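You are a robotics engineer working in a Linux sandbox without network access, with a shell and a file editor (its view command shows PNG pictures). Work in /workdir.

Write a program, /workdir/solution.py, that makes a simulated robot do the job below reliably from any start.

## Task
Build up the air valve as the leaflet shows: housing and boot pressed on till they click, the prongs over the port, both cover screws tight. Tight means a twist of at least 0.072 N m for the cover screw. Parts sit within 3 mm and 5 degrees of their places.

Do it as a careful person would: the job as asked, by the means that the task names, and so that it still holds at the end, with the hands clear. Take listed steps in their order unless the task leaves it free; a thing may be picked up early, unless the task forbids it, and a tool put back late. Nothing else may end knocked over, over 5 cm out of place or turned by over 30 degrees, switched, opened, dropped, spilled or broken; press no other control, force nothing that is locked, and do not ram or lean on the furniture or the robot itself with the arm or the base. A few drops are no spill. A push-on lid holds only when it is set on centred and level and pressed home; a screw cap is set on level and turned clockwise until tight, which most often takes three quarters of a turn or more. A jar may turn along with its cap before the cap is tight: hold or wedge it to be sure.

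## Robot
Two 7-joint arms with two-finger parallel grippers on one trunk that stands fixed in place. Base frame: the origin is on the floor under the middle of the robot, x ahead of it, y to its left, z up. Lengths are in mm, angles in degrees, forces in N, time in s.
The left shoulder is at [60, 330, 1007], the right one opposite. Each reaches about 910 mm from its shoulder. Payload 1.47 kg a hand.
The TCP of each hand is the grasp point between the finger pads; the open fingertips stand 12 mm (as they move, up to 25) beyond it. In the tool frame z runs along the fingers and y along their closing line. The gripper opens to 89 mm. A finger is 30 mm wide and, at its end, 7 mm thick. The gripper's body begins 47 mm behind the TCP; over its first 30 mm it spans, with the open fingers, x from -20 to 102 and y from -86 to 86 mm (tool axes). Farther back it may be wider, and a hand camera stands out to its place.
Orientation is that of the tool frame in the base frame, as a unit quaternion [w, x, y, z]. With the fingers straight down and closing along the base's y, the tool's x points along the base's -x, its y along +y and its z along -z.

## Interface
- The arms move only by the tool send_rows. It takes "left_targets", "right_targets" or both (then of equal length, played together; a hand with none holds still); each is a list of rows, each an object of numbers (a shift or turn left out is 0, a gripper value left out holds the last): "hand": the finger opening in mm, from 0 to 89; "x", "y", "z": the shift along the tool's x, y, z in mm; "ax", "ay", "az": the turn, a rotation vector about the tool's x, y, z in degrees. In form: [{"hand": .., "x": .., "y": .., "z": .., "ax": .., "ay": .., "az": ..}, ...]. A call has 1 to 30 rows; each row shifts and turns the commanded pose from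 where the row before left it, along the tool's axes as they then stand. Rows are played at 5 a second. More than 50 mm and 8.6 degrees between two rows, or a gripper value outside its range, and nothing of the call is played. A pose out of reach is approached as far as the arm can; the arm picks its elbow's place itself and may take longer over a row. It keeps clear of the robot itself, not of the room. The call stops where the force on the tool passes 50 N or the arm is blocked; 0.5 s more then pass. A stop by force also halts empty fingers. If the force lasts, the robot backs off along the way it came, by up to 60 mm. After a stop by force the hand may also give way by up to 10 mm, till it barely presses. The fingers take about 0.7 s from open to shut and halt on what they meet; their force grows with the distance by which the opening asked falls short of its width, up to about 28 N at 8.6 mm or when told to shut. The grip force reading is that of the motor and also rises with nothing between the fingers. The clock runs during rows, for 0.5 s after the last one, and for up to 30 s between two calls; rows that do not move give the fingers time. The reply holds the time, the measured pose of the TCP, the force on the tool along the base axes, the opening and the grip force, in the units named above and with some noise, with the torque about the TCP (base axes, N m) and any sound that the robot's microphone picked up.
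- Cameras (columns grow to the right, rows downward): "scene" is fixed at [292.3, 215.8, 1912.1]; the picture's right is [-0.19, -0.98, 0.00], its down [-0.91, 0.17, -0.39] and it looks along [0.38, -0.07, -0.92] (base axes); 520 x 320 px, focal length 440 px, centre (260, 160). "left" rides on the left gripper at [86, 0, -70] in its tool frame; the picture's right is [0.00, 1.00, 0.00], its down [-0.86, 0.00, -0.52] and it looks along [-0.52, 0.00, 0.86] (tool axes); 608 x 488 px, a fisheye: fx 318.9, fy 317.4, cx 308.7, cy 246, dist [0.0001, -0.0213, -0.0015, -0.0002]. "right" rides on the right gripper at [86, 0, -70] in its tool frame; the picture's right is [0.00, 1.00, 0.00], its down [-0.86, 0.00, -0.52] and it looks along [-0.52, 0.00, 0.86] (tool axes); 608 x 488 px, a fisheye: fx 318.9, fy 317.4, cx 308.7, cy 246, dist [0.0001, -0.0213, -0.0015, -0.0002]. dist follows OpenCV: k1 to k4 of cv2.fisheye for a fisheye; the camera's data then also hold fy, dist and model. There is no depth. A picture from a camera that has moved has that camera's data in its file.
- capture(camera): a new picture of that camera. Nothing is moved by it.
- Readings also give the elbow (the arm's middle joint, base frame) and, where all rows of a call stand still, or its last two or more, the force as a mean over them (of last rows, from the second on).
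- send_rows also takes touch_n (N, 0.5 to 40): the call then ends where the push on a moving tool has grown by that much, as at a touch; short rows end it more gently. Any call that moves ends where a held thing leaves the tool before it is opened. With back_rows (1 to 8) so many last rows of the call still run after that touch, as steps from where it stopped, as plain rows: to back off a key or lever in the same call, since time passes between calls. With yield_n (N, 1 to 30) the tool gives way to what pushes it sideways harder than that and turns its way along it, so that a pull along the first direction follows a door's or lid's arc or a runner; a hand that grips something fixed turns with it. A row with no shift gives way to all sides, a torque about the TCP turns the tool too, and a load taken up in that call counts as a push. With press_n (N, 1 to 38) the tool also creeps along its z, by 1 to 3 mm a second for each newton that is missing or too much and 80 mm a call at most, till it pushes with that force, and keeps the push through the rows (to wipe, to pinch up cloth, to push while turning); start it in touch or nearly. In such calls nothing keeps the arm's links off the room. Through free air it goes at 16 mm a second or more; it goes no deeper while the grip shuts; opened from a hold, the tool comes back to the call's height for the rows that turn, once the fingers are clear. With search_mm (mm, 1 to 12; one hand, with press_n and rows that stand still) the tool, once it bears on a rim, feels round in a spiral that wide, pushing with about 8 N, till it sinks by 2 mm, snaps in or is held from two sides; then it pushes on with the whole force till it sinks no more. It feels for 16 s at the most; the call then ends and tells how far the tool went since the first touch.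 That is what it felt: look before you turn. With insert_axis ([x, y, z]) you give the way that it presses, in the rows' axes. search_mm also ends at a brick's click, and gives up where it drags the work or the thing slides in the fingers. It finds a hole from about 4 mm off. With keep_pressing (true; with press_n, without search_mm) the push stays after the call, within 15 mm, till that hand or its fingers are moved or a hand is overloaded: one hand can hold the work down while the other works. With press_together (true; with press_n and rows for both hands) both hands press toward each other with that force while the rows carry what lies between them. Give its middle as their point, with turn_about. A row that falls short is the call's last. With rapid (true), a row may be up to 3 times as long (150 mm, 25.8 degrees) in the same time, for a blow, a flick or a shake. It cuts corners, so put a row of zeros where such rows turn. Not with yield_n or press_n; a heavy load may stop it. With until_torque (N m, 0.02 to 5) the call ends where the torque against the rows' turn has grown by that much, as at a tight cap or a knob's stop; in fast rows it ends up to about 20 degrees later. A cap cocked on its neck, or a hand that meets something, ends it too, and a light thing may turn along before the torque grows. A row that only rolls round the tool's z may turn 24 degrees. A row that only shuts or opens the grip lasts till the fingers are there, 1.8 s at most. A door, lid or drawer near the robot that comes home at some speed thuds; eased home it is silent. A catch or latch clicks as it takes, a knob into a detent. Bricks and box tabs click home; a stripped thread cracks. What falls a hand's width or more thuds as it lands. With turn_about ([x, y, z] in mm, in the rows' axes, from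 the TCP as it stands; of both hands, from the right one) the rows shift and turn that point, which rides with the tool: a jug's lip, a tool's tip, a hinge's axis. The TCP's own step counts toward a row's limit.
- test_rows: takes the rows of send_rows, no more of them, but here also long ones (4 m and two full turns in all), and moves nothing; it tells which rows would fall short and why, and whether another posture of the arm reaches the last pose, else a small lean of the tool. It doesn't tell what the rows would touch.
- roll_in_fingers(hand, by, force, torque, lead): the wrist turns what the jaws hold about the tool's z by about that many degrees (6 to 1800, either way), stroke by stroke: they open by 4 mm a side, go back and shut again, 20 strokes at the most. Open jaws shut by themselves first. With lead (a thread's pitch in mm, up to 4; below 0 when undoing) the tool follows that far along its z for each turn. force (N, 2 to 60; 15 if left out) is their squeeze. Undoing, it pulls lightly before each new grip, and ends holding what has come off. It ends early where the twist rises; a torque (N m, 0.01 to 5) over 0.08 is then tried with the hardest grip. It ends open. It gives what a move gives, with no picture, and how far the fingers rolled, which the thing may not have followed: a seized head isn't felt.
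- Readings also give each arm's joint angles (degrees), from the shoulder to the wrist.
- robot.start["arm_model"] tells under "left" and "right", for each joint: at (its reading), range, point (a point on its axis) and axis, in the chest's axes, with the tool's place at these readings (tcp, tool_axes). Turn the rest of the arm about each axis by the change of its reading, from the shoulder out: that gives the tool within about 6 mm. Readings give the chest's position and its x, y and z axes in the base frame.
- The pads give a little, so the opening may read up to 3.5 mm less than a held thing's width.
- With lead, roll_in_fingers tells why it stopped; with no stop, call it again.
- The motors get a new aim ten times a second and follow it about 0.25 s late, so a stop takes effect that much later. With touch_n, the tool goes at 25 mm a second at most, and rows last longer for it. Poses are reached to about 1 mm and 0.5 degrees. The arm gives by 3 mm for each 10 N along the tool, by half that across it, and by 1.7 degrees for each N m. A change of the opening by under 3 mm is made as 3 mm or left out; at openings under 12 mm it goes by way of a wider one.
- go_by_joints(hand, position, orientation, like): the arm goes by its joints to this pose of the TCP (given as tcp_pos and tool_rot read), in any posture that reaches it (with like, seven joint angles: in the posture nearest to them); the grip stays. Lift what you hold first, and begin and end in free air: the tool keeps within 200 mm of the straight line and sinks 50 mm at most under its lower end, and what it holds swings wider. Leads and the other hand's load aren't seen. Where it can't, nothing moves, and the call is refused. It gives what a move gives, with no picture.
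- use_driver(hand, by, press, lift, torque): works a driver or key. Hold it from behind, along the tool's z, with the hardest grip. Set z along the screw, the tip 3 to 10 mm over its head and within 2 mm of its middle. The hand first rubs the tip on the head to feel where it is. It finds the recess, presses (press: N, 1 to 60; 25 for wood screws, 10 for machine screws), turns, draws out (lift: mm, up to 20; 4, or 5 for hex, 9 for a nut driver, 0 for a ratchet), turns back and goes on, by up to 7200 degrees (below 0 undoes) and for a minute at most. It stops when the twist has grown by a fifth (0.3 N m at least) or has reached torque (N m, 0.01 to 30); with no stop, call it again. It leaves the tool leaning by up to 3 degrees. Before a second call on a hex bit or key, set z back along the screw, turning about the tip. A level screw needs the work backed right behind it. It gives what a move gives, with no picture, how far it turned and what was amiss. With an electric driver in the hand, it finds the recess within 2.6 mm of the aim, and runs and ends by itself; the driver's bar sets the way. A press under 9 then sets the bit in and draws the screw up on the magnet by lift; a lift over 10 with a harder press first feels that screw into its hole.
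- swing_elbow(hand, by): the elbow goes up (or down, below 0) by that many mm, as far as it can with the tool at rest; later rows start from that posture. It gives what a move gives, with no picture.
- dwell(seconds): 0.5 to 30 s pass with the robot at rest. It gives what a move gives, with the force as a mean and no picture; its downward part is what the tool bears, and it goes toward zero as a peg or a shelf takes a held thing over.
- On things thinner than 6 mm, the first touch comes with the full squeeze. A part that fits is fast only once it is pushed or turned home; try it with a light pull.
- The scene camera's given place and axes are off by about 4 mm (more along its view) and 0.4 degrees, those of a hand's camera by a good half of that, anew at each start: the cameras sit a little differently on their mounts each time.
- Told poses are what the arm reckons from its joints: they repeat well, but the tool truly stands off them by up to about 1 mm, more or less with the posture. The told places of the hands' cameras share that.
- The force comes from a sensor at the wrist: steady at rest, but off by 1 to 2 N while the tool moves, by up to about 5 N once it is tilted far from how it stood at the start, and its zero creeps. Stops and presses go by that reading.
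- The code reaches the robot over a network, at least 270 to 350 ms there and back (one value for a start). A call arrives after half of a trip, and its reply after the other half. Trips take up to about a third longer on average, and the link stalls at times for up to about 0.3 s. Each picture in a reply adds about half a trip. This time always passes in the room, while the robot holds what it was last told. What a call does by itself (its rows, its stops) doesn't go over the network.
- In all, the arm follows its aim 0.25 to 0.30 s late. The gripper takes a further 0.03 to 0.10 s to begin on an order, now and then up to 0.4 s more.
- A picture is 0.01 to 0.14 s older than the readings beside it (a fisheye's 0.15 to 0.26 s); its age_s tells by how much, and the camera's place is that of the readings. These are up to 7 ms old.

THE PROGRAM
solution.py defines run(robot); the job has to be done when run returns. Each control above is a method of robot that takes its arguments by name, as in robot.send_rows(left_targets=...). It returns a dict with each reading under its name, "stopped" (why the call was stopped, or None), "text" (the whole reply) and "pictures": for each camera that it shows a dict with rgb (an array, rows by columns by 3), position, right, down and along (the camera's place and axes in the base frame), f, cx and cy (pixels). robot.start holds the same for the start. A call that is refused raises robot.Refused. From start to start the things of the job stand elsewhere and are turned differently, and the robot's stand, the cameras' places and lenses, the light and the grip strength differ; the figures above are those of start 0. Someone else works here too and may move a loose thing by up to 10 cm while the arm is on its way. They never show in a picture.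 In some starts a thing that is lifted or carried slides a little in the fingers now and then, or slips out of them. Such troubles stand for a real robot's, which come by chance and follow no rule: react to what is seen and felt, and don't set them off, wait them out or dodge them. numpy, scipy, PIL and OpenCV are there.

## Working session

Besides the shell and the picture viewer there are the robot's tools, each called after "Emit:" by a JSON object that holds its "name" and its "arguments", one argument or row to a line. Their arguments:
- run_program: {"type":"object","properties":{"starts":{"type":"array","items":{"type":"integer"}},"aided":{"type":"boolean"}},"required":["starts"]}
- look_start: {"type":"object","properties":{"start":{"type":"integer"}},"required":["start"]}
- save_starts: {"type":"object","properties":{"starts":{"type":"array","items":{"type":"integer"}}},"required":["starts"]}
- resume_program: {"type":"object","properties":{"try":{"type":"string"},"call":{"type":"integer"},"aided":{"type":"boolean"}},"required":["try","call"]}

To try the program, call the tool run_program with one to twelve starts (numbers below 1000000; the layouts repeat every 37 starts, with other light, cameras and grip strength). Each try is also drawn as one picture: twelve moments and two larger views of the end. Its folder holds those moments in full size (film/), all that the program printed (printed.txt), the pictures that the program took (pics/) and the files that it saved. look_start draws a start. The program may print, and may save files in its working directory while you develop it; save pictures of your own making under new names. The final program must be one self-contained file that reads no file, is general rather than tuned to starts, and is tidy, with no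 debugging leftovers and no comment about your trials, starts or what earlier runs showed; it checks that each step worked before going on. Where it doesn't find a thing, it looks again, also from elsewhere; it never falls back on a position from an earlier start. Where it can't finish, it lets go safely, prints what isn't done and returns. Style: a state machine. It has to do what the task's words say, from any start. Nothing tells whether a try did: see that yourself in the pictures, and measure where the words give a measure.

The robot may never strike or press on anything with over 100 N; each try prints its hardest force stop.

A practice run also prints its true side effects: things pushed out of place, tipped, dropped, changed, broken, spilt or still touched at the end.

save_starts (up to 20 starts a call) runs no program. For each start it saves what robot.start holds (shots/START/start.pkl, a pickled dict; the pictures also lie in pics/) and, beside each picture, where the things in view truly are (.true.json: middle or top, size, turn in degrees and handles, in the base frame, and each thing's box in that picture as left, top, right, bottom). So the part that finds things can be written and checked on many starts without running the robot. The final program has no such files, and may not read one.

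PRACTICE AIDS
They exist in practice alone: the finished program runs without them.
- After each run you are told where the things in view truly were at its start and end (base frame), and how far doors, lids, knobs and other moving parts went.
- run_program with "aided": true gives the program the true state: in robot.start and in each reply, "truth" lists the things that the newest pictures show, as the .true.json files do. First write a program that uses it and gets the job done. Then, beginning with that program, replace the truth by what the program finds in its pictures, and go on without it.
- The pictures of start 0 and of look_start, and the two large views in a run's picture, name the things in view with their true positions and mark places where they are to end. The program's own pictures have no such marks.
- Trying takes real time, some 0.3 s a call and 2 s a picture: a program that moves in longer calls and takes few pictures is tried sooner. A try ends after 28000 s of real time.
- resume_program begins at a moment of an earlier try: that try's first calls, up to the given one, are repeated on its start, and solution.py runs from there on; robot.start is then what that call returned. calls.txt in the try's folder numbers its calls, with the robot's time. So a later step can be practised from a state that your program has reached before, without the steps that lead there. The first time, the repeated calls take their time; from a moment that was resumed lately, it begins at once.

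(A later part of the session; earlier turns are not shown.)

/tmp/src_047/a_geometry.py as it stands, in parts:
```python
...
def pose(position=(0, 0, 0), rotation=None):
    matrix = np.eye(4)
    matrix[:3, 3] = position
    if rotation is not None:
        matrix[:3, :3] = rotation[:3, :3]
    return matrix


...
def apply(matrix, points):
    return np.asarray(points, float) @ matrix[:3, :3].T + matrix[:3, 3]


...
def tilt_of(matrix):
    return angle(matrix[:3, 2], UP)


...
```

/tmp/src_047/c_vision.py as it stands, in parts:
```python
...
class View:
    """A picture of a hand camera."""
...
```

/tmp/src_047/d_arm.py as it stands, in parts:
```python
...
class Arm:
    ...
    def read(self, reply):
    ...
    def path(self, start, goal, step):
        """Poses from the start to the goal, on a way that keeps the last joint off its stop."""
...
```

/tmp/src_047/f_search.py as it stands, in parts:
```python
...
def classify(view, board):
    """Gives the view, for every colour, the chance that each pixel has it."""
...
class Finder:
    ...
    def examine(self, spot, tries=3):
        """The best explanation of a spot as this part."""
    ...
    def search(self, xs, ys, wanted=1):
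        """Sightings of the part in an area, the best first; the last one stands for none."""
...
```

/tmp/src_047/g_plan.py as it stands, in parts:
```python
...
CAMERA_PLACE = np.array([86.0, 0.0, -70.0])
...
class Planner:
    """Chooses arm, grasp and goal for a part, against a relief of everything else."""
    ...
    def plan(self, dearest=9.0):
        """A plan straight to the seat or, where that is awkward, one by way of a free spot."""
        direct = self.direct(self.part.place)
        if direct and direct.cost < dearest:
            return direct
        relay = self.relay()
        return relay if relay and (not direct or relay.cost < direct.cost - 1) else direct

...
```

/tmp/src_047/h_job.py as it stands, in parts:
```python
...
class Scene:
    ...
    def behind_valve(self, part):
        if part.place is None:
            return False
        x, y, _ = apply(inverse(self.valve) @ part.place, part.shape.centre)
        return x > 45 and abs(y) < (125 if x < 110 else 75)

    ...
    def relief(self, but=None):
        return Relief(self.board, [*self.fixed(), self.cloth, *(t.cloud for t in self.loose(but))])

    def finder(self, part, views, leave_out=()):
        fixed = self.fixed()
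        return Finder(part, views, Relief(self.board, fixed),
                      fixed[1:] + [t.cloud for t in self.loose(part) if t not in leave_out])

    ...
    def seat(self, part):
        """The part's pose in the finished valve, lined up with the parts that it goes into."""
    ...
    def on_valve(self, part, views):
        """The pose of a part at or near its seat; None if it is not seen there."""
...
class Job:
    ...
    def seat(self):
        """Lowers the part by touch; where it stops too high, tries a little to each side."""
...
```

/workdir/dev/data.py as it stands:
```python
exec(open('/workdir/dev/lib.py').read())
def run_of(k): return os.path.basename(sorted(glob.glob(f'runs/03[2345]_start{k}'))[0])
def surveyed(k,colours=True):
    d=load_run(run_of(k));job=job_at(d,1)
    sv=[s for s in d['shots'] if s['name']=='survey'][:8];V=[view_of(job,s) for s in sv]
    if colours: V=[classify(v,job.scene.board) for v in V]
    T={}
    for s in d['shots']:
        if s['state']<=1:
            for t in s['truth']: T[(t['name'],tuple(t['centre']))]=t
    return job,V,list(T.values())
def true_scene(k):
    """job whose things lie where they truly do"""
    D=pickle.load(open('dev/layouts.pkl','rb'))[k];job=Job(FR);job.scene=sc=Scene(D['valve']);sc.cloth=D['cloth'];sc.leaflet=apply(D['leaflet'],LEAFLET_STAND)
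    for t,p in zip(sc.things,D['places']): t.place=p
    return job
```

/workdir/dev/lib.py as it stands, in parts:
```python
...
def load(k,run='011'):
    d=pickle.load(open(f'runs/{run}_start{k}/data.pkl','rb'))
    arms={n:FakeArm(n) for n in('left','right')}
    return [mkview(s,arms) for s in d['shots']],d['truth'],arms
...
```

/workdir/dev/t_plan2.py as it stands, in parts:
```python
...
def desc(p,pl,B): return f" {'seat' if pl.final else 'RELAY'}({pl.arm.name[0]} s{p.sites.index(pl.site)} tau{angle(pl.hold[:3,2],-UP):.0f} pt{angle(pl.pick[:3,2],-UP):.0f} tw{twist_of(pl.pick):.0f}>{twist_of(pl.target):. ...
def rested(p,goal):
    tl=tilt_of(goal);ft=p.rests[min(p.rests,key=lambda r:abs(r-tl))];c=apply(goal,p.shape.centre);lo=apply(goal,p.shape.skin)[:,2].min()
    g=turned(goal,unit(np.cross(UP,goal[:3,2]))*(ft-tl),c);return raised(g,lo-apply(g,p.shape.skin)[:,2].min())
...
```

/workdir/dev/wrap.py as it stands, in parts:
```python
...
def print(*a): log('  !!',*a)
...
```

Emit:
{"name": "run_program", "arguments": {
  "starts": [113,116,120,122,125,127,131,134,138,140,143,146],
  "aided": false
}}

```text
start 113: the simulator could not run this start; take another

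start 116: the program ran to its end; ended at 1846 s after 826 calls; force stops 0; side effects: none; picture: runs/047_start116/film.png
truly, at the start (base frame, mm): inlet spring middle [505.0, 340.0, 767.0], turned -15.0 degrees; inlet poppet middle [503.0, 258.0, 770.0], turned -18.0 degrees; fibre gasket middle [540.0, 445.0, 761.0], turned -90.0 degrees; piston spring middle [740.0, 302.0, 758.0], turned -89.0 degrees; valve piston middle [715.0, 471.0, 763.0], turned 82.0 degrees; rubber buffer middle [646.0, -103.0, 759.0], turned -166.0 degrees; thrust ring middle [657.0, -188.0, 762.0], turned -90.0 degrees; top cover middle [454.0, 111.0, 760.0], turned -101.0 degrees; plunger middle [595.0, -122.0, 771.0], turned -90.0 degrees; piston housing middle [637.0, 295.0, 780.0], turned -90.0 degrees; dust boot middle [591.0, -241.0, 757.0], turned 127.0 degrees; mounted air valve middle [593.0, 130.0, 802.0], turned -90.0 degrees; cross screwdriver middle [520.0, -95.0, 767.0], turned -90.0 degrees; valve board middle [595.0, 130.0, 752.0], turned -90.0 degrees
truly, at the end (base frame, mm): top cover middle [592.0, 129.0, 912.0], turned -90.0 degrees; plunger middle [599.0, 128.0, 930.0], turned -75.0 degrees; piston housing middle [596.0, 130.0, 872.0], turned -90.0 degrees; cover screw middle [602.0, 83.0, 900.0], turned -116.0 degrees; cover screw middle [602.0, 176.0, 900.0], turned -69.0 degrees; dust boot middle [599.0, 129.0, 928.0], turned -135.0 degrees
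The dust boot is not where it was.
The valve is built up.

start 120: the program ran to its end; ended at 1777 s after 817 calls; force stops 0; side effects: none; picture: runs/047_start120/film.png
truly, at the start (base frame, mm): inlet spring middle [550.0, 111.0, 767.0], turned 28.0 degrees; inlet poppet middle [583.0, 42.0, 770.0], turned -90.0 degrees; fibre gasket middle [590.0, 245.0, 761.0], turned -90.0 degrees; piston spring middle [557.0, 323.0, 758.0], turned -64.0 degrees; valve piston middle [797.0, 215.0, 763.0], turned 69.0 degrees; rubber buffer middle [649.0, -362.0, 759.0], turned 9.0 degrees; thrust ring middle [707.0, -388.0, 762.0], turned -90.0 degrees; top cover middle [693.0, -220.0, 767.0], turned -90.0 degrees; plunger middle [645.0, -322.0, 771.0], turned -90.0 degrees; piston housing middle [687.0, 95.0, 780.0], turned -90.0 degrees; dust boot middle [605.0, -446.0, 756.0], turned -49.0 degrees; mounted air valve middle [643.0, -70.0, 802.0], turned -90.0 degrees
truly, at the end (base frame, mm): top cover middle [643.0, -69.0, 912.0], turned -91.0 degrees; piston housing middle [647.0, -69.0, 872.0], turned -91.0 degrees; cover screw middle [652.0, -116.0, 900.0], turned -130.0 degrees; dust boot middle [650.0, -69.0, 928.0], turned 39.0 degrees; cross screwdriver middle [570.0, -295.0, 767.0], turned -90.0 degrees
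The valve is built up.

start 122: the program ran to its end; ended at 1586 s after 735 calls; force stops 0; side effects: none; picture: runs/047_start122/film.png
truly, at the start (base frame, mm): inlet spring middle [726.0, 82.0, 755.0], turned -71.0 degrees; inlet poppet middle [533.0, 42.0, 770.0], turned -90.0 degrees; fibre gasket middle [540.0, 245.0, 761.0], turned -90.0 degrees; piston spring middle [545.0, 138.0, 770.0], turned 31.0 degrees; valve piston middle [746.0, 207.0, 763.0], turned 102.0 degrees; rubber buffer middle [657.0, -322.0, 759.0], turned -90.0 degrees; thrust ring middle [657.0, -388.0, 762.0], turned -90.0 degrees; top cover middle [643.0, -220.0, 767.0], turned -90.0 degrees; plunger middle [595.0, -322.0, 771.0], turned -90.0 degrees; piston housing middle [637.0, 95.0, 780.0], turned -90.0 degrees; cover screw middle [476.0, -166.0, 743.0], turned 137.0 degrees; dust boot middle [599.0, -405.0, 762.0], turned 75.0 degrees; cross screwdriver middle [520.0, -295.0, 767.0], turned -90.0 degrees; mounted air valve middle [593.0, -70.0, 802.0], turned -90.0 degrees; valve board middle [595.0, -70.0, 752.0], turned -90.0 degrees
truly, at the end (base frame, mm): fibre gasket middle [601.0, -70.0, 851.0], turned -116.0 degrees; valve piston middle [600.0, -70.0, 888.0], turned 78.0 degrees; rubber buffer middle [600.0, -70.0, 896.0], turned -68.0 degrees; thrust ring middle [601.0, -70.0, 905.0], turned -64.0 degrees; top cover middle [593.0, -70.0, 912.0], turned -91.0 degrees; plunger middle [601.0, -71.0, 930.0], turned -57.0 degrees; piston housing middle [597.0, -70.0, 872.0], turned -90.0 degrees; cover screw middle [602.0, -116.0, 900.0], turned -68.0 degrees; cover screw middle [603.0, -23.0, 900.0], turned -99.0 degrees; dust boot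 middle [600.0, -70.0, 928.0], turned 98.0 degrees; cross screwdriver middle [520.0, -295.0, 767.0], turned -90.0 degrees
The valve is built up.

start 125: the program ran to its end; ended at 1798 s after 831 calls; force stops 0; side effects: none; picture: runs/047_start125/film.png
truly, at the start (base frame, mm): inlet spring middle [636.0, 460.0, 755.0], turned 71.0 degrees; inlet poppet middle [636.0, 222.0, 770.0], turned 71.0 degrees; fibre gasket middle [640.0, 395.0, 761.0], turned -90.0 degrees; piston spring middle [698.0, 463.0, 758.0], turned -94.0 degrees; valve piston middle [784.0, 434.0, 775.0], turned 89.0 degrees; rubber buffer middle [757.0, -172.0, 759.0], turned -90.0 degrees; thrust ring middle [757.0, -238.0, 762.0], turned -90.0 degrees; top cover middle [743.0, -70.0, 767.0], turned -90.0 degrees; plunger middle [695.0, -172.0, 771.0], turned -90.0 degrees; piston housing middle [737.0, 245.0, 780.0], turned -90.0 degrees; dust boot middle [687.0, -274.0, 762.0], turned -8.0 degrees
truly, at the end (base frame, mm): top cover middle [692.0, 81.0, 912.0], turned -90.0 degrees; plunger middle [700.0, 81.0, 930.0], turned -24.0 degrees; piston housing middle [697.0, 81.0, 872.0], turned -90.0 degrees; cover screw middle [702.0, 127.0, 900.0], turned -32.0 degrees; cover screw middle [703.0, 34.0, 900.0], turned -123.0 degrees; dust boot middle [700.0, 81.0, 928.0], turned -45.0 degrees
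The valve is built up.

start 127: the program ran to its end; ended at 2129 s after 997 calls; force stops 0; side effects: none; picture: runs/047_start127/film.png
truly, at the start (base frame, mm): inlet spring middle [583.0, 312.0, 755.0], turned 168.0 degrees; inlet poppet middle [548.0, -118.0, 770.0], turned 118.0 degrees; fibre gasket middle [590.0, 245.0, 761.0], turned -90.0 degrees; piston spring middle [499.0, 29.0, 754.0], turned 89.0 degrees; valve piston middle [781.0, 258.0, 763.0], turned -169.0 degrees; rubber buffer middle [633.0, -401.0, 759.0], turned 108.0 degrees; thrust ring middle [707.0, -388.0, 762.0], turned -90.0 degrees; top cover middle [729.0, -262.0, 767.0], turned 167.0 degrees; plunger middle [645.0, -322.0, 771.0], turned -90.0 degrees; piston housing middle [741.0, 126.0, 780.0], turned 97.0 degrees; cover screw middle [519.0, -174.0, 743.0], turned -155.0 degrees; cover screw middle [505.0, -108.0, 743.0], turned 63.0 degrees; dust boot middle [562.0, -442.0, 757.0], turned -60.0 degrees; cross screwdriver middle [570.0, -295.0, 767.0], turned -90.0 degrees; mounted air valve middle [643.0, -70.0, 802.0], turned -90.0 degrees; valve board middle [645.0, -70.0, 752.0], turned -90.0 degrees
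truly, at the end (base frame, mm): valve piston middle [650.0, -69.0, 888.0], turned 165.0 degrees; top cover middle [642.0, -71.0, 912.0], turned -87.0 degrees; plunger middle [650.0, -70.0, 930.0], turned -57.0 degrees; piston housing middle [647.0, -70.0, 872.0], turned -86.0 degrees; cover screw middle [649.0, -23.0, 900.0], turned 28.0 degrees; cover screw middle [655.0, -116.0, 900.0], turned -148.0 degrees; dust boot middle [650.0, -70.0, 928.0], turned 38.0 degrees; cross screwdriver middle [570.0, -295.0, 767.0], turned -90.0 degrees
AIM: the left hand was stopped: stopped in row 27 (left hand): the held thing left the tool; the commanded pose is now the measured one
PUT_DOWN: the left hand was stopped: stopped in row 17 (left hand): the held thing left the tool; the commanded pose is now the measured one
PICK: the top cover is not in the fingers
The valve is built up.

start 131: the program ran to its end; ended at 1879 s after 856 calls; force stops 0; side effects: none; picture: runs/047_start131/film.png
truly, at the start (base frame, mm): inlet spring middle [690.0, 157.0, 755.0], turned 11.0 degrees; inlet poppet middle [442.0, 103.0, 770.0], turned -88.0 degrees; fibre gasket middle [490.0, 345.0, 761.0], turned -90.0 degrees; piston spring middle [411.0, 215.0, 754.0], turned -89.0 degrees; valve piston middle [580.0, 425.0, 763.0], turned -42.0 degrees; rubber buffer middle [607.0, -222.0, 759.0], turned -90.0 degrees; thrust ring middle [607.0, -288.0, 762.0], turned -90.0 degrees; top cover middle [593.0, -120.0, 767.0], turned -90.0 degrees; plunger middle [545.0, -222.0, 771.0], turned -90.0 degrees; piston housing middle [587.0, 195.0, 780.0], turned -90.0 degrees; cover screw middle [682.0, -247.0, 743.0], turned -2.0 degrees; dust boot middle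 [556.0, -378.0, 750.0], turned 80.0 degrees; cross screwdriver middle [470.0, -195.0, 767.0], turned -90.0 degrees; mounted air valve middle [543.0, 30.0, 802.0], turned -90.0 degrees; valve board middle [545.0, 30.0, 752.0], turned -90.0 degrees
truly, at the end (base frame, mm): top cover middle [543.0, 30.0, 912.0], turned -89.0 degrees; plunger middle [550.0, 30.0, 930.0], turned -64.0 degrees; piston housing middle [547.0, 31.0, 872.0], turned -90.0 degrees; cover screw middle [552.0, 77.0, 900.0], turned 92.0 degrees; cover screw middle [553.0, -16.0, 900.0], turned -153.0 degrees; dust boot middle [550.0, 30.0, 928.0], turned 111.0 degrees
The valve is built up.

start 134: the program ran to its end; ended at 1962 s after 895 calls; force stops 0; side effects: none; picture: runs/047_start134/film.png
truly, at the start (base frame, mm): inlet spring middle [563.0, 278.0, 752.0], turned 87.0 degrees; inlet poppet middle [633.0, 192.0, 770.0], turned -90.0 degrees; fibre gasket middle [640.0, 395.0, 761.0], turned -90.0 degrees; piston spring middle [826.0, 227.0, 758.0], turned 50.0 degrees; valve piston middle [774.0, 379.0, 775.0], turned -156.0 degrees; rubber buffer middle [700.0, -313.0, 747.0], turned -116.0 degrees; thrust ring middle [757.0, -238.0, 762.0], turned -90.0 degrees; top cover middle [743.0, -70.0, 767.0], turned -90.0 degrees; plunger middle [695.0, -172.0, 771.0], turned -90.0 degrees; piston housing middle [737.0, 245.0, 780.0], turned -90.0 degrees; dust boot middle [672.0, -257.0, 762.0], turned -78.0 degrees; mounted air valve middle [693.0, 80.0, 802.0], turned -90.0 degrees
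truly, at the end (base frame, mm): valve piston middle [701.0, 79.0, 888.0], turned 180.0 degrees; top cover middle [693.0, 79.0, 912.0], turned -90.0 degrees; plunger middle [701.0, 79.0, 930.0], turned -20.0 degrees; piston housing middle [697.0, 80.0, 872.0], turned -90.0 degrees; cover screw middle [702.0, 33.0, 900.0], turned -166.0 degrees; cover screw middle [703.0, 126.0, 900.0], turned 69.0 degrees; dust boot middle [701.0, 79.0, 928.0], turned -101.0 degrees
PICK: the piston spring is no longer seen under the hand
The piston spring is not where it was.
AIM: the right hand was stopped: stopped in row 5 (right hand): the held thing left the tool; the commanded pose is now the measured one
AIM: the right hand was stopped: stopped in row 11 (right hand): the held thing left the tool; the commanded pose is now the measured one
The valve is built up.

start 138: the program ran to its end; ended at 1961 s after 868 calls; force stops 0; side effects: none; picture: runs/047_start138/film.png
truly, at the start (base frame, mm): inlet spring middle [608.0, 163.0, 767.0], turned 114.0 degrees; inlet poppet middle [603.0, 82.0, 770.0], turned 1.0 degrees; fibre gasket middle [640.0, 295.0, 761.0], turned -90.0 degrees; piston spring middle [757.0, 252.0, 770.0], turned 14.0 degrees; valve piston middle [836.0, 278.0, 763.0], turned -74.0 degrees; rubber buffer middle [757.0, -272.0, 759.0], turned -90.0 degrees; thrust ring middle [757.0, -338.0, 762.0], turned -90.0 degrees; top cover middle [743.0, -170.0, 767.0], turned -90.0 degrees; plunger middle [695.0, -272.0, 771.0], turned -90.0 degrees; piston housing middle [737.0, 145.0, 780.0], turned -90.0 degrees; dust boot middle [623.0, -410.0, 750.0], turned 0.0 degrees
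truly, at the end (base frame, mm): top cover middle [692.0, -21.0, 912.0], turned -89.0 degrees; piston housing middle [696.0, -20.0, 872.0], turned -89.0 degrees; cover screw middle [702.0, -67.0, 900.0], turned 14.0 degrees; dust boot middle [699.0, -21.0, 928.0], turned 99.0 degrees
The cover screw is not where it was.
The cover screw is not where it was.
The valve is built up.

start 140: the simulator could not run this start; take another

start 143: the program ran to its end; ended at 2880 s after 1346 calls; force stops 1, the hardest at 50 N; side effects: none; picture: runs/047_start143/film.png
truly, at the start (base frame, mm): inlet spring middle [774.0, 247.0, 767.0], turned -115.0 degrees; inlet poppet middle [633.0, 92.0, 770.0], turned -90.0 degrees; fibre gasket middle [640.0, 295.0, 761.0], turned -90.0 degrees; piston spring middle [705.0, 363.0, 758.0], turned -82.0 degrees; valve piston middle [840.0, 249.0, 763.0], turned -179.0 degrees; rubber buffer middle [736.0, -269.0, 759.0], turned 10.0 degrees; thrust ring middle [757.0, -338.0, 762.0], turned -90.0 degrees; top cover middle [743.0, -170.0, 767.0], turned -90.0 degrees; plunger middle [695.0, -272.0, 771.0], turned -90.0 degrees; piston housing middle [737.0, 145.0, 780.0], turned -90.0 degrees; cover screw middle [773.0, -35.0, 756.0], turned -76.0 degrees; cover screw middle [578.0, -87.0, 749.0], turned 180.0 degrees; dust boot middle [682.0, -366.0, 762.0], turned -2.0 degrees; mounted air valve middle [693.0, -20.0, 802.0], turned -90.0 degrees; valve board middle [695.0, -20.0, 752.0], turned -90.0 degrees
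truly, at the end (base frame, mm): valve piston middle [701.0, -20.0, 888.0], turned 156.0 degrees; top cover middle [693.0, -21.0, 912.0], turned -88.0 degrees; plunger middle [701.0, -21.0, 930.0], turned -72.0 degrees; piston housing middle [698.0, -20.0, 872.0], turned -87.0 degrees; cover screw middle [705.0, -67.0, 900.0], turned 93.0 degrees; cover screw middle [701.0, 26.0, 900.0], turned 65.0 degrees; dust boot middle [701.0, -20.0, 928.0], turned 6.0 degrees
The cover screw is not where it was.
The piston spring has shifted in the fingers.
The piston spring has shifted in the fingers.
The piston spring has shifted in the fingers.
The piston spring is not where it was.
The piston spring has shifted in the fingers.
TIGHTEN: a screw does not get tight
The valve is built up.

start 146: the program ran to its end; ended at 3098 s after 1340 calls; force stops 0; side effects: none; picture: runs/047_start146/film.png
truly, at the start (base frame, mm): inlet spring middle [741.0, 264.0, 755.0], turned 26.0 degrees; inlet poppet middle [497.0, 18.0, 770.0], turned 29.0 degrees; fibre gasket middle [540.0, 345.0, 761.0], turned -90.0 degrees; piston spring middle [605.0, 289.0, 770.0], turned 175.0 degrees; valve piston middle [632.0, 415.0, 763.0], turned -118.0 degrees; rubber buffer middle [657.0, -222.0, 759.0], turned -90.0 degrees; thrust ring middle [657.0, -288.0, 762.0], turned -90.0 degrees; top cover middle [643.0, -120.0, 767.0], turned -90.0 degrees; plunger middle [595.0, -222.0, 771.0], turned -90.0 degrees; piston housing middle [637.0, 195.0, 780.0], turned -90.0 degrees; dust boot middle [605.0, -360.0, 750.0], turned -33.0 degrees; cross screwdriver middle [520.0, -195.0, 767.0], turned -90.0 degrees; mounted air valve middle [593.0, 30.0, 802.0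], turned -90.0 degrees; valve board middle [595.0, 30.0, 752.0], turned -90.0 degrees
truly, at the end (base frame, mm): top cover middle [592.0, 29.0, 912.0], turned -90.0 degrees; plunger middle [599.0, 28.0, 930.0], turned -66.0 degrees; piston housing middle [596.0, 30.0, 872.0], turned -90.0 degrees; cover screw middle [601.0, -17.0, 900.0], turned -66.0 degrees; cover screw middle [602.0, 76.0, 900.0], turned 29.0 degrees; dust boot middle [599.0, 29.0, 928.0], turned 78.0 degrees
The cover screw is not where it was.
PICK: the cover screw is no longer seen under the hand
PICK: the fingers did not close well on the cover screw
The cover screw is not where it was.
PICK: the cover screw is no longer seen under the hand
The cover screw is not where it was.
The cover screw is not where it was.
The cover screw was not seen on the bench.
The cover screw is not on its seat.
The cover screw is not where it was.
SEAT: the cover screw would not go in
The valve is built up.
```

```bash
cd /workdir; ls -d runs/047*; ls runs/047_start120 runs/047_start120/film; ls runs/047_start113 runs/047_start140 2>&1 | head -20; ls runs/047_start120/pics | tail -8; tail -12 runs/047_start120/calls.txt | cut -c1-200; free -g
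```

```text
runs/047_start113
runs/047_start116
runs/047_start120
runs/047_start122
runs/047_start125
runs/047_start127
runs/047_start131
runs/047_start134
runs/047_start138
runs/047_start140
runs/047_start143
runs/047_start146
runs/047_start120:
calls.txt
film
film.png
pics
printed.txt
solution.py

runs/047_start120/film:
00_0s.png
01_46s.png
02_92s.png
03_156s.png
04_265s.png
05_410s.png
06_636s.png
07_836s.png
08_1030s.png
09_1203s.png
10_1484s.png
11_1777s.png
runs/047_start113:
pics
printed.txt
solution.py

runs/047_start140:
pics
printed.txt
solution.py
865_right.json
865_right.png
869_right.json
869_right.png
878_right.json
878_right.png
881_right.json
881_right.png
806 1749.2 s send_rows
807 1752.5 s send_rows
808 1755.2 s send_rows
809 1756.6 s send_rows
810 1758.2 s send_rows
811 1762.4 s send_rows
812 1763.7 s send_rows
813 1764.4 s capture
814 1769.4 s send_rows
815 1770.7 s send_rows
816 1771.4 s capture
817 1776.8 s send_rows
               total        used        free      shared  buff/cache   available
Mem:               3           0           3           0           0           3
Swap:              0           0           0
```

View /workdir/runs/047_start120/film.png

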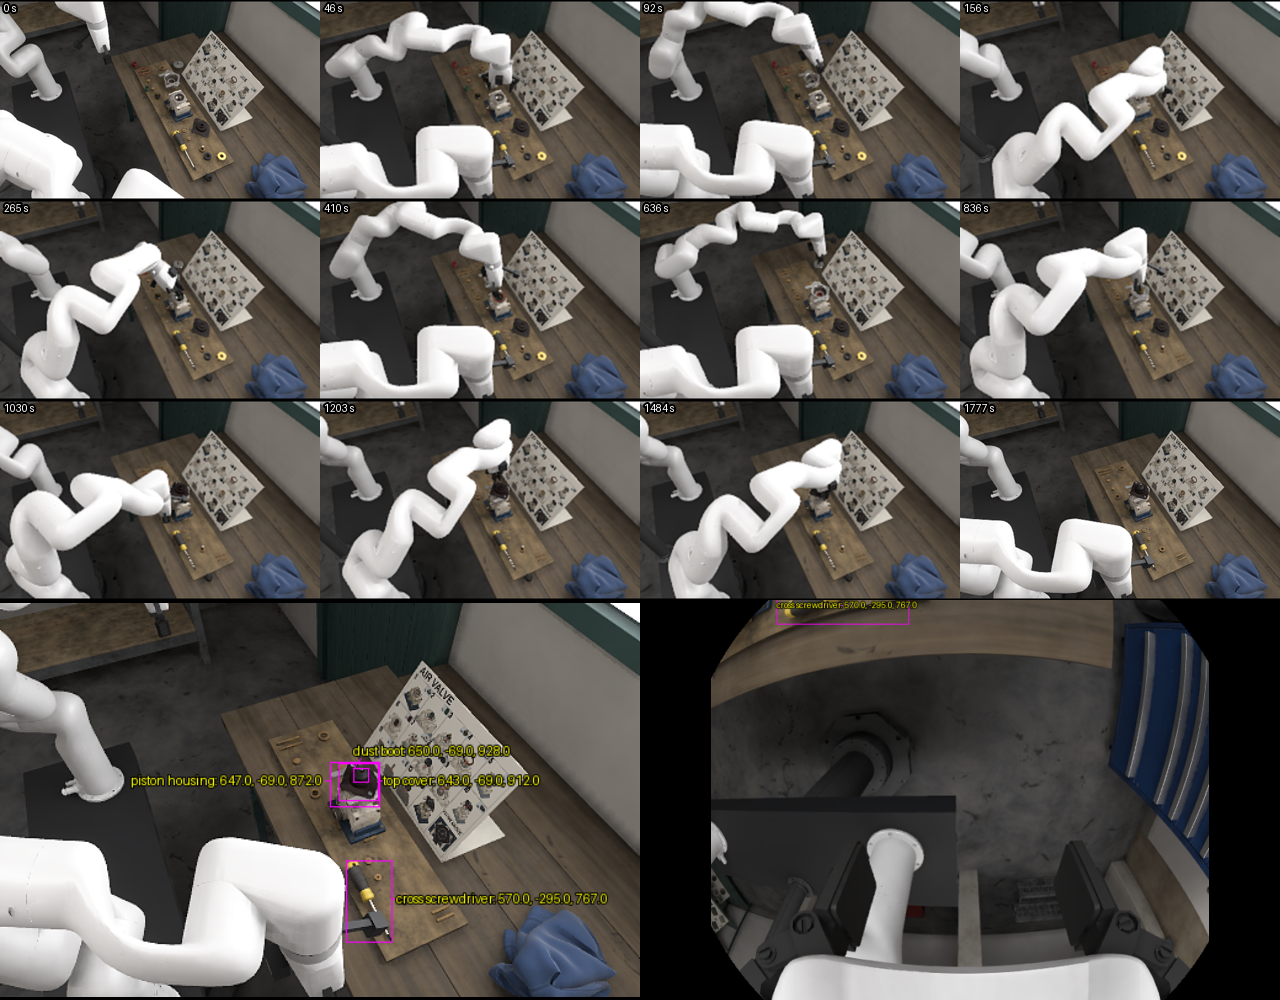

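View /tmp/ends.png

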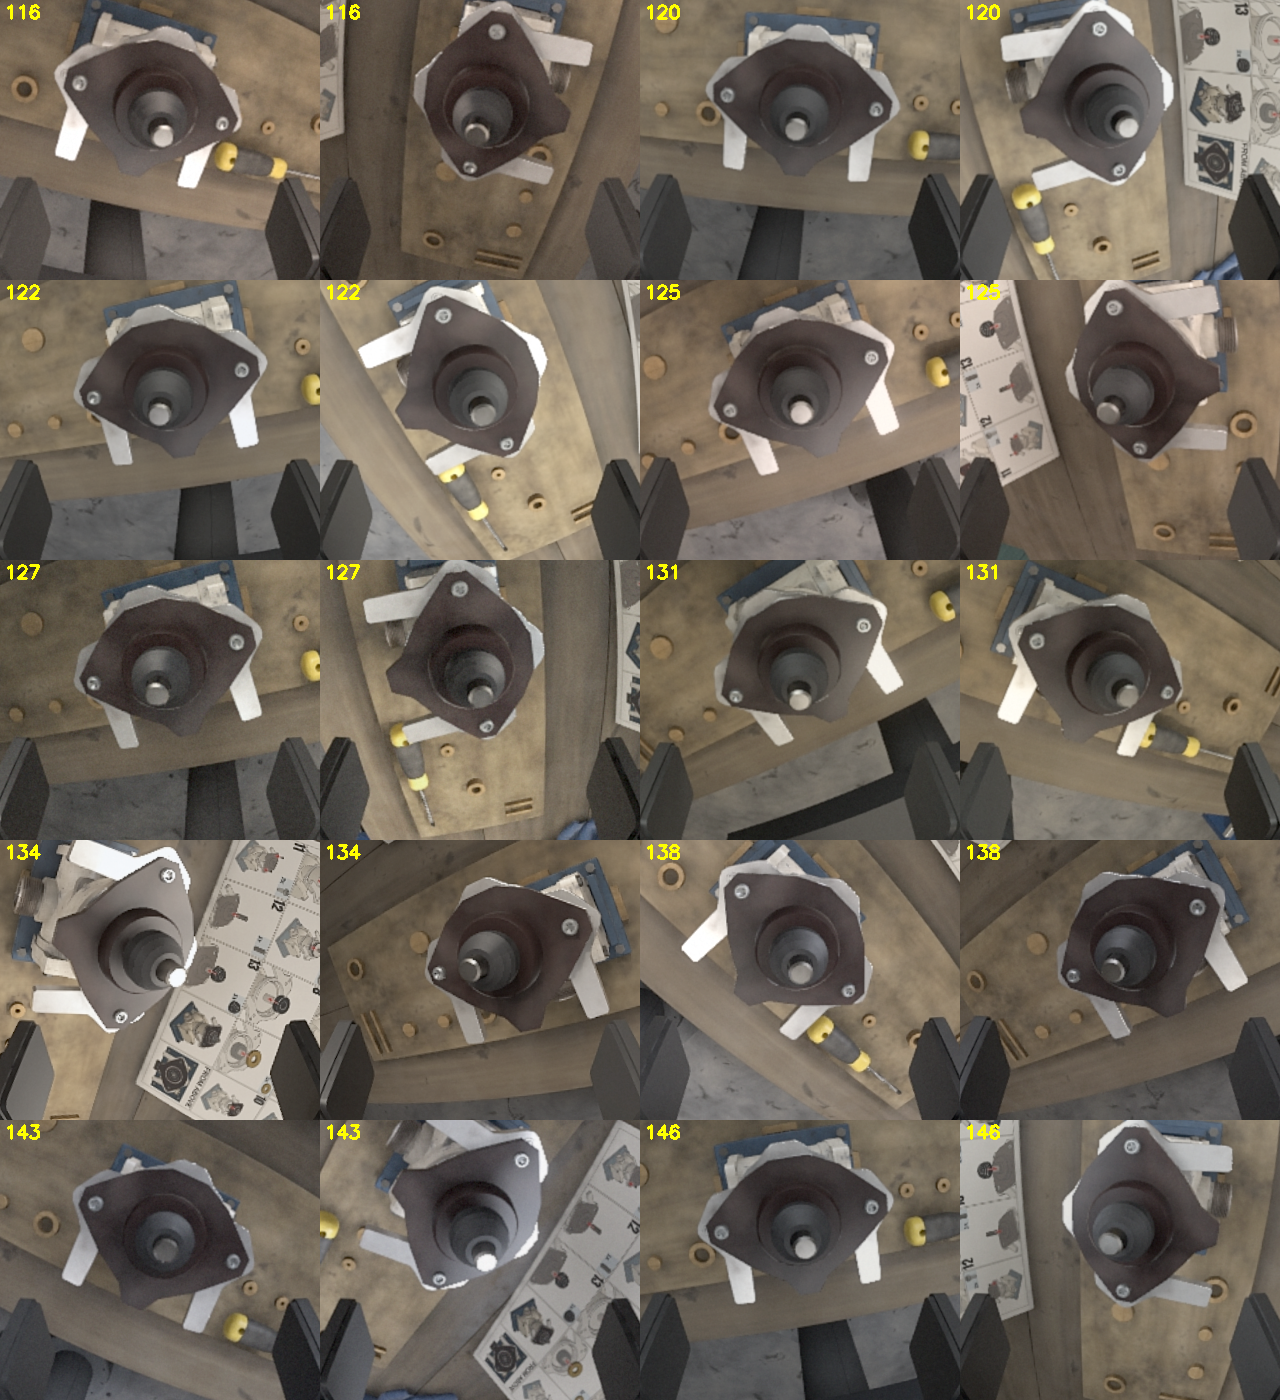

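```bash
cd /workdir && python3 - <<'E'
import glob,os,re,cv2,numpy as np,json
tiles=[]
for s in (113,140):
    fs=sorted(glob.glob(f'runs/047_start{s}/pics/*.png'),key=lambda f:int(os.path.basename(f).split('_')[0]))
    print(s,[os.path.basename(f)[:-4] for f in fs[-14:]])
    for f in fs[-6:]:
        im=cv2.resize(cv2.imread(f),(426,342));im=np.uint8(255*(im/255)**0.7)
        cv2.putText(im,f'{s} '+os.path.basename(f)[:-4],(4,18),0,0.6,(0,255,255),2);tiles.append(im)
cv2.imwrite('/tmp/ends2.png',np.vstack([np.hstack(tiles[i:i+3]) for i in range(0,12,3)]))
for s in (116,120,143,146):
    fs=sorted(glob.glob(f'runs/047_start{s}/pics/*.png'),key=lambda f:int(os.path.basename(f).split('_')[0]))
    print(s,len(fs),[os.path.basename(f)[:-4] for f in fs[-24:]])
E
grep -c . runs/047_start143/calls.txt; grep -v 'send_rows$\|capture$' runs/047_start143/calls.txt | head -20
```

```text
113 ['594_left', '597_left', '610_left', '613_left', '616_left', '619_left', '622_left', '626_left', '634_left', '638_left', '689_left', '692_left', '695_left', '699_left']
140 ['559_right', '562_right', '565_right', '582_right', '585_right', '589_right', '593_left', '596_left', '599_left', '602_left', '611_left', '618_left', '621_left', '624_left']
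116 146 ['775_left', '783_left', '787_left', '797_left', '800_left', '804_right', '807_right', '810_right', '813_right', '817_right', '820_right', '824_left', '827_left', '830_left', '835_left', '839_right', '842_right', '845_right', '854_right', '857_right', '868_left', '871_left', '883_left', '886_left']
120 132 ['594_left', '598_right', '601_right', '604_right', '615_right', '619_right', '634_right', '637_right', '799_right', '802_right', '805_right', '812_right', '815_right', '827_right', '831_right', '834_right', '837_right', '840_right', '848_right', '851_right', '865_right', '869_right', '878_right', '881_right']
143 188 ['977_right', '981_right', '997_right', '1000_right', '1003_right', '1153_left', '1156_left', '1159_left', '1332_right', '1335_right', '1338_right', '1345_right', '1348_right', '1360_right', '1363_right', '1366_right', '1369_right', '1372_right', '1380_right', '1383_right', '1397_right', '1400_right', '1414_right', '1417_right']
146 233 ['1118_right', '1122_right', '1132_right', '1135_right', '1156_right', '1159_right', '1162_right', '1165_right', '1331_right', '1334_right', '1337_right', '1344_right', '1347_right', '1362_right', '1365_right', '1368_right', '1371_right', '1374_right', '1381_right', '1384_right', '1394_right', '1397_right', '1409_left', '1412_left']
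1346
1 3.4 s go_by_joints
2 7.3 s go_by_joints
150 356.1 s go_by_joints
553 1089.6 s go_by_joints
617 1249.7 s go_by_joints
```

View /tmp/ends2.png

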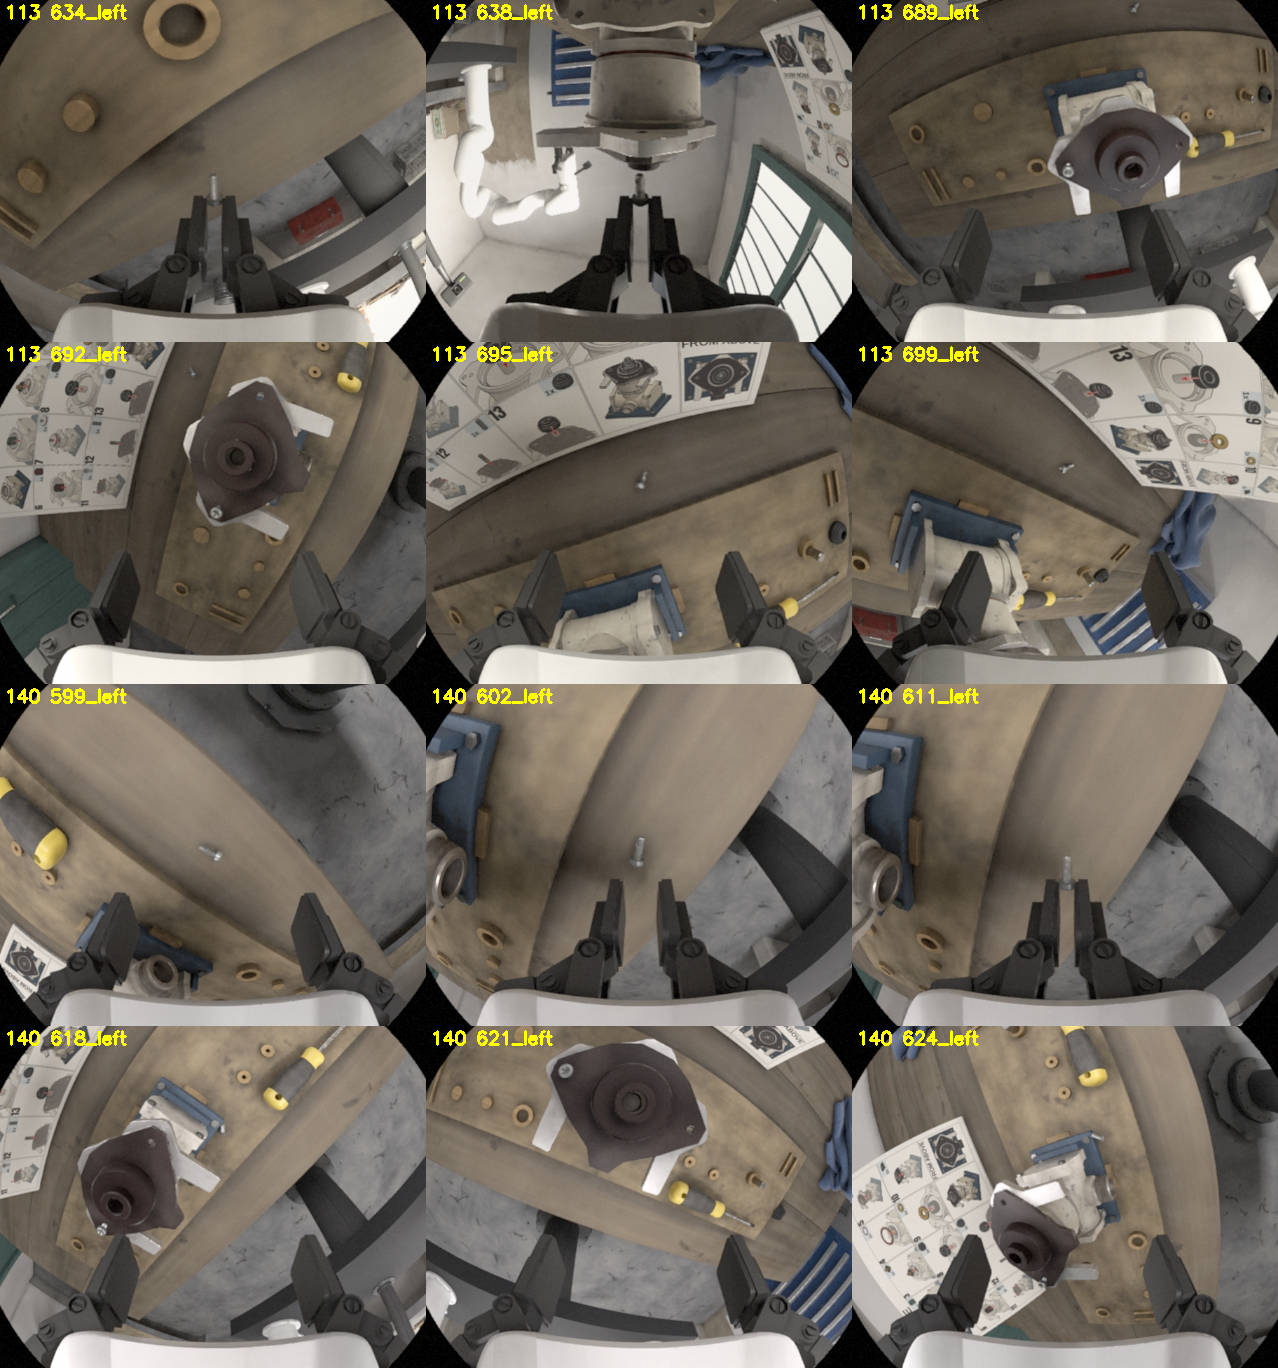

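```bash
cd /workdir && cat dev/lib.py | head -60; cat runs/047_start113/pics/695_left.json; grep -h "cpu" runs/043_*/log.txt | sort | uniq -c | sort -k3 -n | tail -8; cat > /tmp/t4.py <<'E'
exec(open('/workdir/dev/t_plan2.py').read().split('if __name__')[0])
import resource
job=true_scene(2);sc=job.scene;B=sc.board[:3,3]
for p in sc.parts:
    if 'screw' in p.name:
        t0=time.time();print(p.place[:3,3]-B,sc.behind_valve(p))
        for i in range(3):
            pl=Planner(p,sc.seat(p),sc.relief(p),job.arms).plan()
            print(pl and desc(p,pl,B),round(time.time()-t0),resource.getrusage(0).ru_maxrss//1024,flush=True)
            if not pl or pl.final: break
            p.place=rested(p,pl.goal)
    p.place=sc.seat(p);p.fitted=True
E
OMP_NUM_THREADS=1 python3 /tmp/t4.py
```

```text
import sys,pickle,time,glob,os
sys.path.insert(0,'/workdir/dev')
os.chdir('/workdir')
for _f in sorted(glob.glob('src/*.py')): exec(compile(open(_f).read(),_f,'exec'))
import vt
from vt import tile
np.set_printoptions(precision=2,suppress=True,linewidth=170)
class FakeArm:
    def __init__(s,name): s.name=name;s.mount=np.eye(4);s.zoom=1.0
def mkview(s,arms):
    a=arms[s['hand']];a.tool=s['tool'];a.gap=s['gap'];v=View(s['pic'],a);v.name=s.get('name');v.truth=s.get('truth');return v
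def load(k,run='011'):
    d=pickle.load(open(f'runs/{run}_start{k}/data.pkl','rb'))
    arms={n:FakeArm(n) for n in('left','right')}
    return [mkview(s,arms) for s in d['shots']],d['truth'],arms
def vcrop(v,c,half,n=300,gamma=.65,draw=(),others=()):
    cam=v.camera;c=np.array(c,float);a=unit(c-cam[:3,3]);r=unit(cam[:3,0]-a*(a@cam[:3,0]));d=np.cross(a,r)
    g=(np.arange(n)-n/2+.5)*2*half/n
    uv=v.project(c+g[None,:,None]*r+g[:,None,None]*d)
    im=cv2.remap(v.rgb,uv,None,cv2.INTER_CUBIC)[...,::-1];im=(255*(im/255.)**gamma).astype(np.uint8).copy()
    for sh,pl in draw:
        e=Edges(v,sh,pl,[o for o in list(others)+list(draw) if o[0] is not sh or o[1] is not pl],3);W=apply(pl,e.points)-cam[:3,3]
        if not len(W): continue
        q=e.match(pl,1.0)[2]
        W=W*(np.linalg.norm(c-cam[:3,3])/(W@a))[:,None]
        for w,s in zip(W,q):
            cv2.circle(im,(int((w@r/half/2*n+n/2-.5)*8),int((w@d/half/2*n+n/2-.5)*8)),7,(0,255,0) if s>.4 else (0,0,255),-1,cv2.LINE_AA,3)
    return im
def ortho(v,place,z,half,n,c=(0,0)):
    g=(np.arange(n)-n/2+.5)*2*half/n
    P=np.stack([c[0]-g[:,None]+0*g[None],c[1]-g[None]+0*g[:,None],z+0*g[None]*g[:,None]],-1)
    uv=v.project(apply(place,P));return cv2.remap(v.rgb,uv,None,cv2.INTER_CUBIC)[...,::-1].astype(np.float32),v.shows(uv)
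def gridded(im,half,step=10,gamma=.65,c=(0,0)):
    im=(255*(np.clip(im,0,255)/255.)**gamma).astype(np.uint8).copy();n=len(im)
    G=np.arange(-(half//step)*step,half+1,step)
    for a in G:
        for b in G: cv2.circle(im,(int((n/2-.5-b*n/2/half)*8),int((n/2-.5-a*n/2/half)*8)),8+8*int(a==0 or b==0),(0,255,0),-1,cv2.LINE_AA,3)
    return im
NAMES={'inlet spring':'INLET_SPRING','piston spring':'PISTON_SPRING','inlet poppet':'POPPET','fibre gasket':'GASKET','valve piston':'PISTON','rubber buffer':'BUFFER','thrust ring':'RING','plunger':'PLUNGER','dust boot':'BOOT','cover screw':'SCREW','piston housing':'HOUSING','top cover':'COVER'}
STARTS=(1,4,5,16,20,32)

def calibrated(k,run='011'):
    V,T,arms=load(k,run)
    B=np.array([t for t in T if t['name']=='valve board'][0]['centre'])
    pl,q=calibrate(FLANGE,pose(B+[5,0,97.5]),[v for v in V if v.name=='body'])
    return V,T,arms,pl,B
def pairs(V):
    L=[v for v in V if v.truth];return [(L[i].truth,L[i:i+2]) for i in range(0,len(L),2)]
def truth_guesses(t):
    sh=globals()[NAMES[t['name']]];out=[]
    for h in ([0] if t['tilt']==0 else range(0,360,30)):
        R=turn(heading(h)*t['tilt'])@turn(UP*(t['yaw']+90)*(not sh.round))
        out.append(pose(np.array(t['centre'])-R@sh.centre,R))
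    return sh,out
def truth_fit(t,vs):
    sh,G=truth_guesses(t)
    R=[fit(sh,g,vs,doubt=(3,3,3,1,1,5) if t['tilt']==0 else (3,3,3,15,15,15),blurs=BLURS[2:]) for g in G]
    p,q=max(R,key=lambda r:r[1].mean());return sh,p,q
def rzmap(items,rmax,z0,z1,res=.25,occl=True):
    rs=np.arange(res*4,rmax,res);zs=np.arange(z1,z0,-res);acc=np.zeros((len(zs),len(rs)));cnt=acc.copy()
{"position": [847.9, 49.8, 969.1], "right": [-0.3383, -0.941, 0.0005], "down": [-0.9237, 0.3322, 0.1906], "along": [-0.1796, 0.064, -0.9817], "f": 318.9, "cx": 308.7, "cy": 246.0, "fy": 317.4, "dist": [0.0001, -0.0213, -0.0015, -0.0002], "model": "fisheye", "age_s": 0.223}      1    cpu 29
      3    cpu 30
      1    cpu 31
      1    cpu 32
      1    cpu 33
      2    cpu 38
      1    cpu 41
      1    cpu 42
[150.97 -86.22 -10.26] False
 RELAY(r s8 tau30 pt51 tw47>-70 o10 c14.1 ->t81 [-151 -141]) 12 160
 seat(l s0 tau81 pt0 tw-70>85 o10 c3.6) 12 160
[-127.98  139.7   -10.31] False
 seat(l s0 tau81 pt0 tw-40>-125 o10 c3.8) 1 160
```

```bash
cd /workdir && sed -n 60,100p dev/lib.py; cat > /tmp/t5.py <<'E'
exec(open('/workdir/dev/t_plan2.py').read().split('if __name__')[0])
import tracemalloc,resource,json
def views_from(run,names,board,job):
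    out=[]
    for n in names:
        pic=json.load(open(f'runs/{run}/pics/{n}.json'));pic['rgb']=cv2.imread(f'runs/{run}/pics/{n}.png')[...,::-1].copy()
        a=job.arms[n.endswith('right')];Rc=np.column_stack([pic[k] for k in('right','down','along')])
        Rt=np.column_stack([[0,1,0],[-0.857,0,-0.515],[-0.515,0,0.857]]);R=Rotation.from_matrix(Rc@Rt.T).as_matrix()
        a.tool=pose(np.array(pic['position'])-R@CAMERA_PLACE,R);a.gap=89.
        out.append(classify(View(pic,a),board))
    return out
def built(k,n):
    job=true_scene(k);sc=job.scene
    for p in sc.parts[:n]: p.place=sc.seat(p);p.fitted=True
    return job,sc
def meas(name,f):
    t0=time.time();r=f();print(name,round(time.time()-t0),'s  maxrss',resource.getrusage(0).ru_maxrss//1024,flush=True);return r
if __name__=='__main__':
  if sys.argv[1]=='140':
    job,sc=built(29,10);p=sc.parts[10];V=views_from('047_start140',['618_left','621_left','624_left'],sc.board,job)
    p.place=sc.seat(p);r=meas('on_valve',lambda:sc.on_valve(p,V));print(r if r is None else (r[:3,3]-sc.valve[:3,3],tilt_of(r)))
  elif sys.argv[1]=='113':
    job,sc=built(2,9);print([(p.place[:3,3]-sc.board[:3,3]) for p in sc.parts[9:11]]);p=sc.parts[9];V=views_from('047_start113',['695_left','699_left'],sc.board,job)
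    s=meas('examine',lambda:sc.finder(p,V).examine(apply(p.place,p.shape.centre),4));print(s.place[:3,3]-sc.board[:3,3],s.fill,s.sharpness)
    p.place=s.place;pl=meas('plan',lambda:Planner(p,sc.seat(p),sc.relief(p),job.arms).plan());print(pl and desc(p,pl,sc.board[:3,3]))
  else:
    job,V,T=surveyed(2);meas('views',lambda:0);meas('survey',lambda:job.scene.search(V))
E
export OMP_NUM_THREADS=1; python3 /tmp/t5.py 140 & (python3 /tmp/t5.py 113; python3 /tmp/t5.py s); wait
```

```text
    rs=np.arange(res*4,rmax,res);zs=np.arange(z1,z0,-res);acc=np.zeros((len(zs),len(rs)));cnt=acc.copy()
    for v,sh,p in items:
        for th in np.arange(0,360,9):
            o=heading(th);P=rs[None,:,None]*o+zs[:,None,None]*UP
            W=apply(p,P);uv=v.project(W);t=unit(v.project(W+.3*(p[:3,:3]@np.cross(UP,o)))-uv);n=t[...,::-1]*[1,-1]
            dx,dy=[v.sample(s,uv,cv2.INTER_CUBIC) for s in v.slopes]
            g=np.linalg.norm(dx*n[...,:1]+dy*n[...,1:],axis=-1)/(v.sample(v.image,uv).mean(-1)+20)
            ok=v.shows(uv);acc+=np.sqrt(g)*ok;cnt+=ok
    return acc/np.maximum(cnt,1),rs,zs
def rzimg(m,rs,zs,sh,S=3):
    m=m-cv2.GaussianBlur(m,(0,0),8)*.7
    im=np.clip((m-np.percentile(m,5))/(m.max()-np.percentile(m,5)),0,1);im=cv2.applyColorMap((im*255).astype(np.uint8),cv2.COLORMAP_INFERNO)
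    im=cv2.resize(im,None,fx=S,fy=S,interpolation=cv2.INTER_CUBIC);res=rs[1]-rs[0]
    f=lambda r,z:(int(((r-rs[0])/res+.5)*S),int(((zs[0]-z)/res+.5)*S))
    if len(sh.profile): cv2.polylines(im,[np.array([f(*q) for q in sh.profile])],True,(0,255,0),1)
    for r in range(0,int(rs[-1]),5): cv2.putText(im,str(r),(f(r,0)[0],12),0,.4,(255,255,255));cv2.line(im,(f(r,0)[0],0),(f(r,0)[0],20),(255,255,255))
    for z in range(int(zs[-1])//5*5,int(zs[0]),5): cv2.putText(im,str(z),(0,f(0,z)[1]),0,.4,(255,255,255));cv2.line(im,(0,f(0,z)[1]),(20,f(0,z)[1]),(255,255,255))
    return im
def hcat(ims):
    H=max(i.shape[0] for i in ims);return np.hstack([np.pad(i,((0,H-i.shape[0]),(0,6),(0,0))) for i in ims])
def vcat(ims):
    H=max(i.shape[1] for i in ims);return np.vstack([np.pad(i,((0,6),(0,H-i.shape[1]),(0,0))) for i in ims])
def cached(k):
    D=pickle.load(open('dev/fits.pkl','rb'))[k];V,T,arms=load(k)
    for n,a in arms.items(): a.mount,a.zoom=D['arms'][n]
    return V,T,arms,D['valve'],D['B'],D['P']
def load_run(run):
    """states and views of a run made with the dev wrapper"""
    d=pickle.load(open(f'runs/{run}/data.pkl','rb'));pngs=sorted(glob.glob(f'runs/{run}/pics/*.png'),key=lambda f:int(os.path.basename(f).split('_')[0]))[-len(d['shots']):]
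    for s,f in zip(d['shots'],pngs): s['png']=f
    return d
class FR:
    start=pickle.load(open('shots/0/start.pkl','rb'));Refused=RuntimeError
def job_at(d,i):
    st=d['states'][i];job=Job(FR)
    for a,m in zip(job.arms,st['arms']): a.mount,a.zoom,a.aim=m;a.tool=a.aim
    job.arm=job.arms[st['arm']=='right']
    if st['scene']:
        sc=job.scene=Scene(st['scene']['valve']);sc.cloth=st['scene']['cloth']
        if st['scene'].get('leaflet') is not None: sc.leaflet=apply(st['scene']['leaflet'],LEAFLET_STAND)
        for t,x in zip(sc.things,st['scene']['things']): t.__dict__.update(x)
[array([150.97, -86.22, -10.26]), array([-127.98,  139.7 ,  -10.31])]
examine 1 s  maxrss 191
[152.49 -83.54 -10.12] 1.9858344 0.8613396544747649
plan 11 s  maxrss 215
 RELAY(r s8 tau25 pt56 tw54>-70 o10 c14.6 ->t81 [-151 -141])
on_valve 13 s  maxrss 299
None
views 0 s  maxrss 332
survey 37 s  maxrss 396
```

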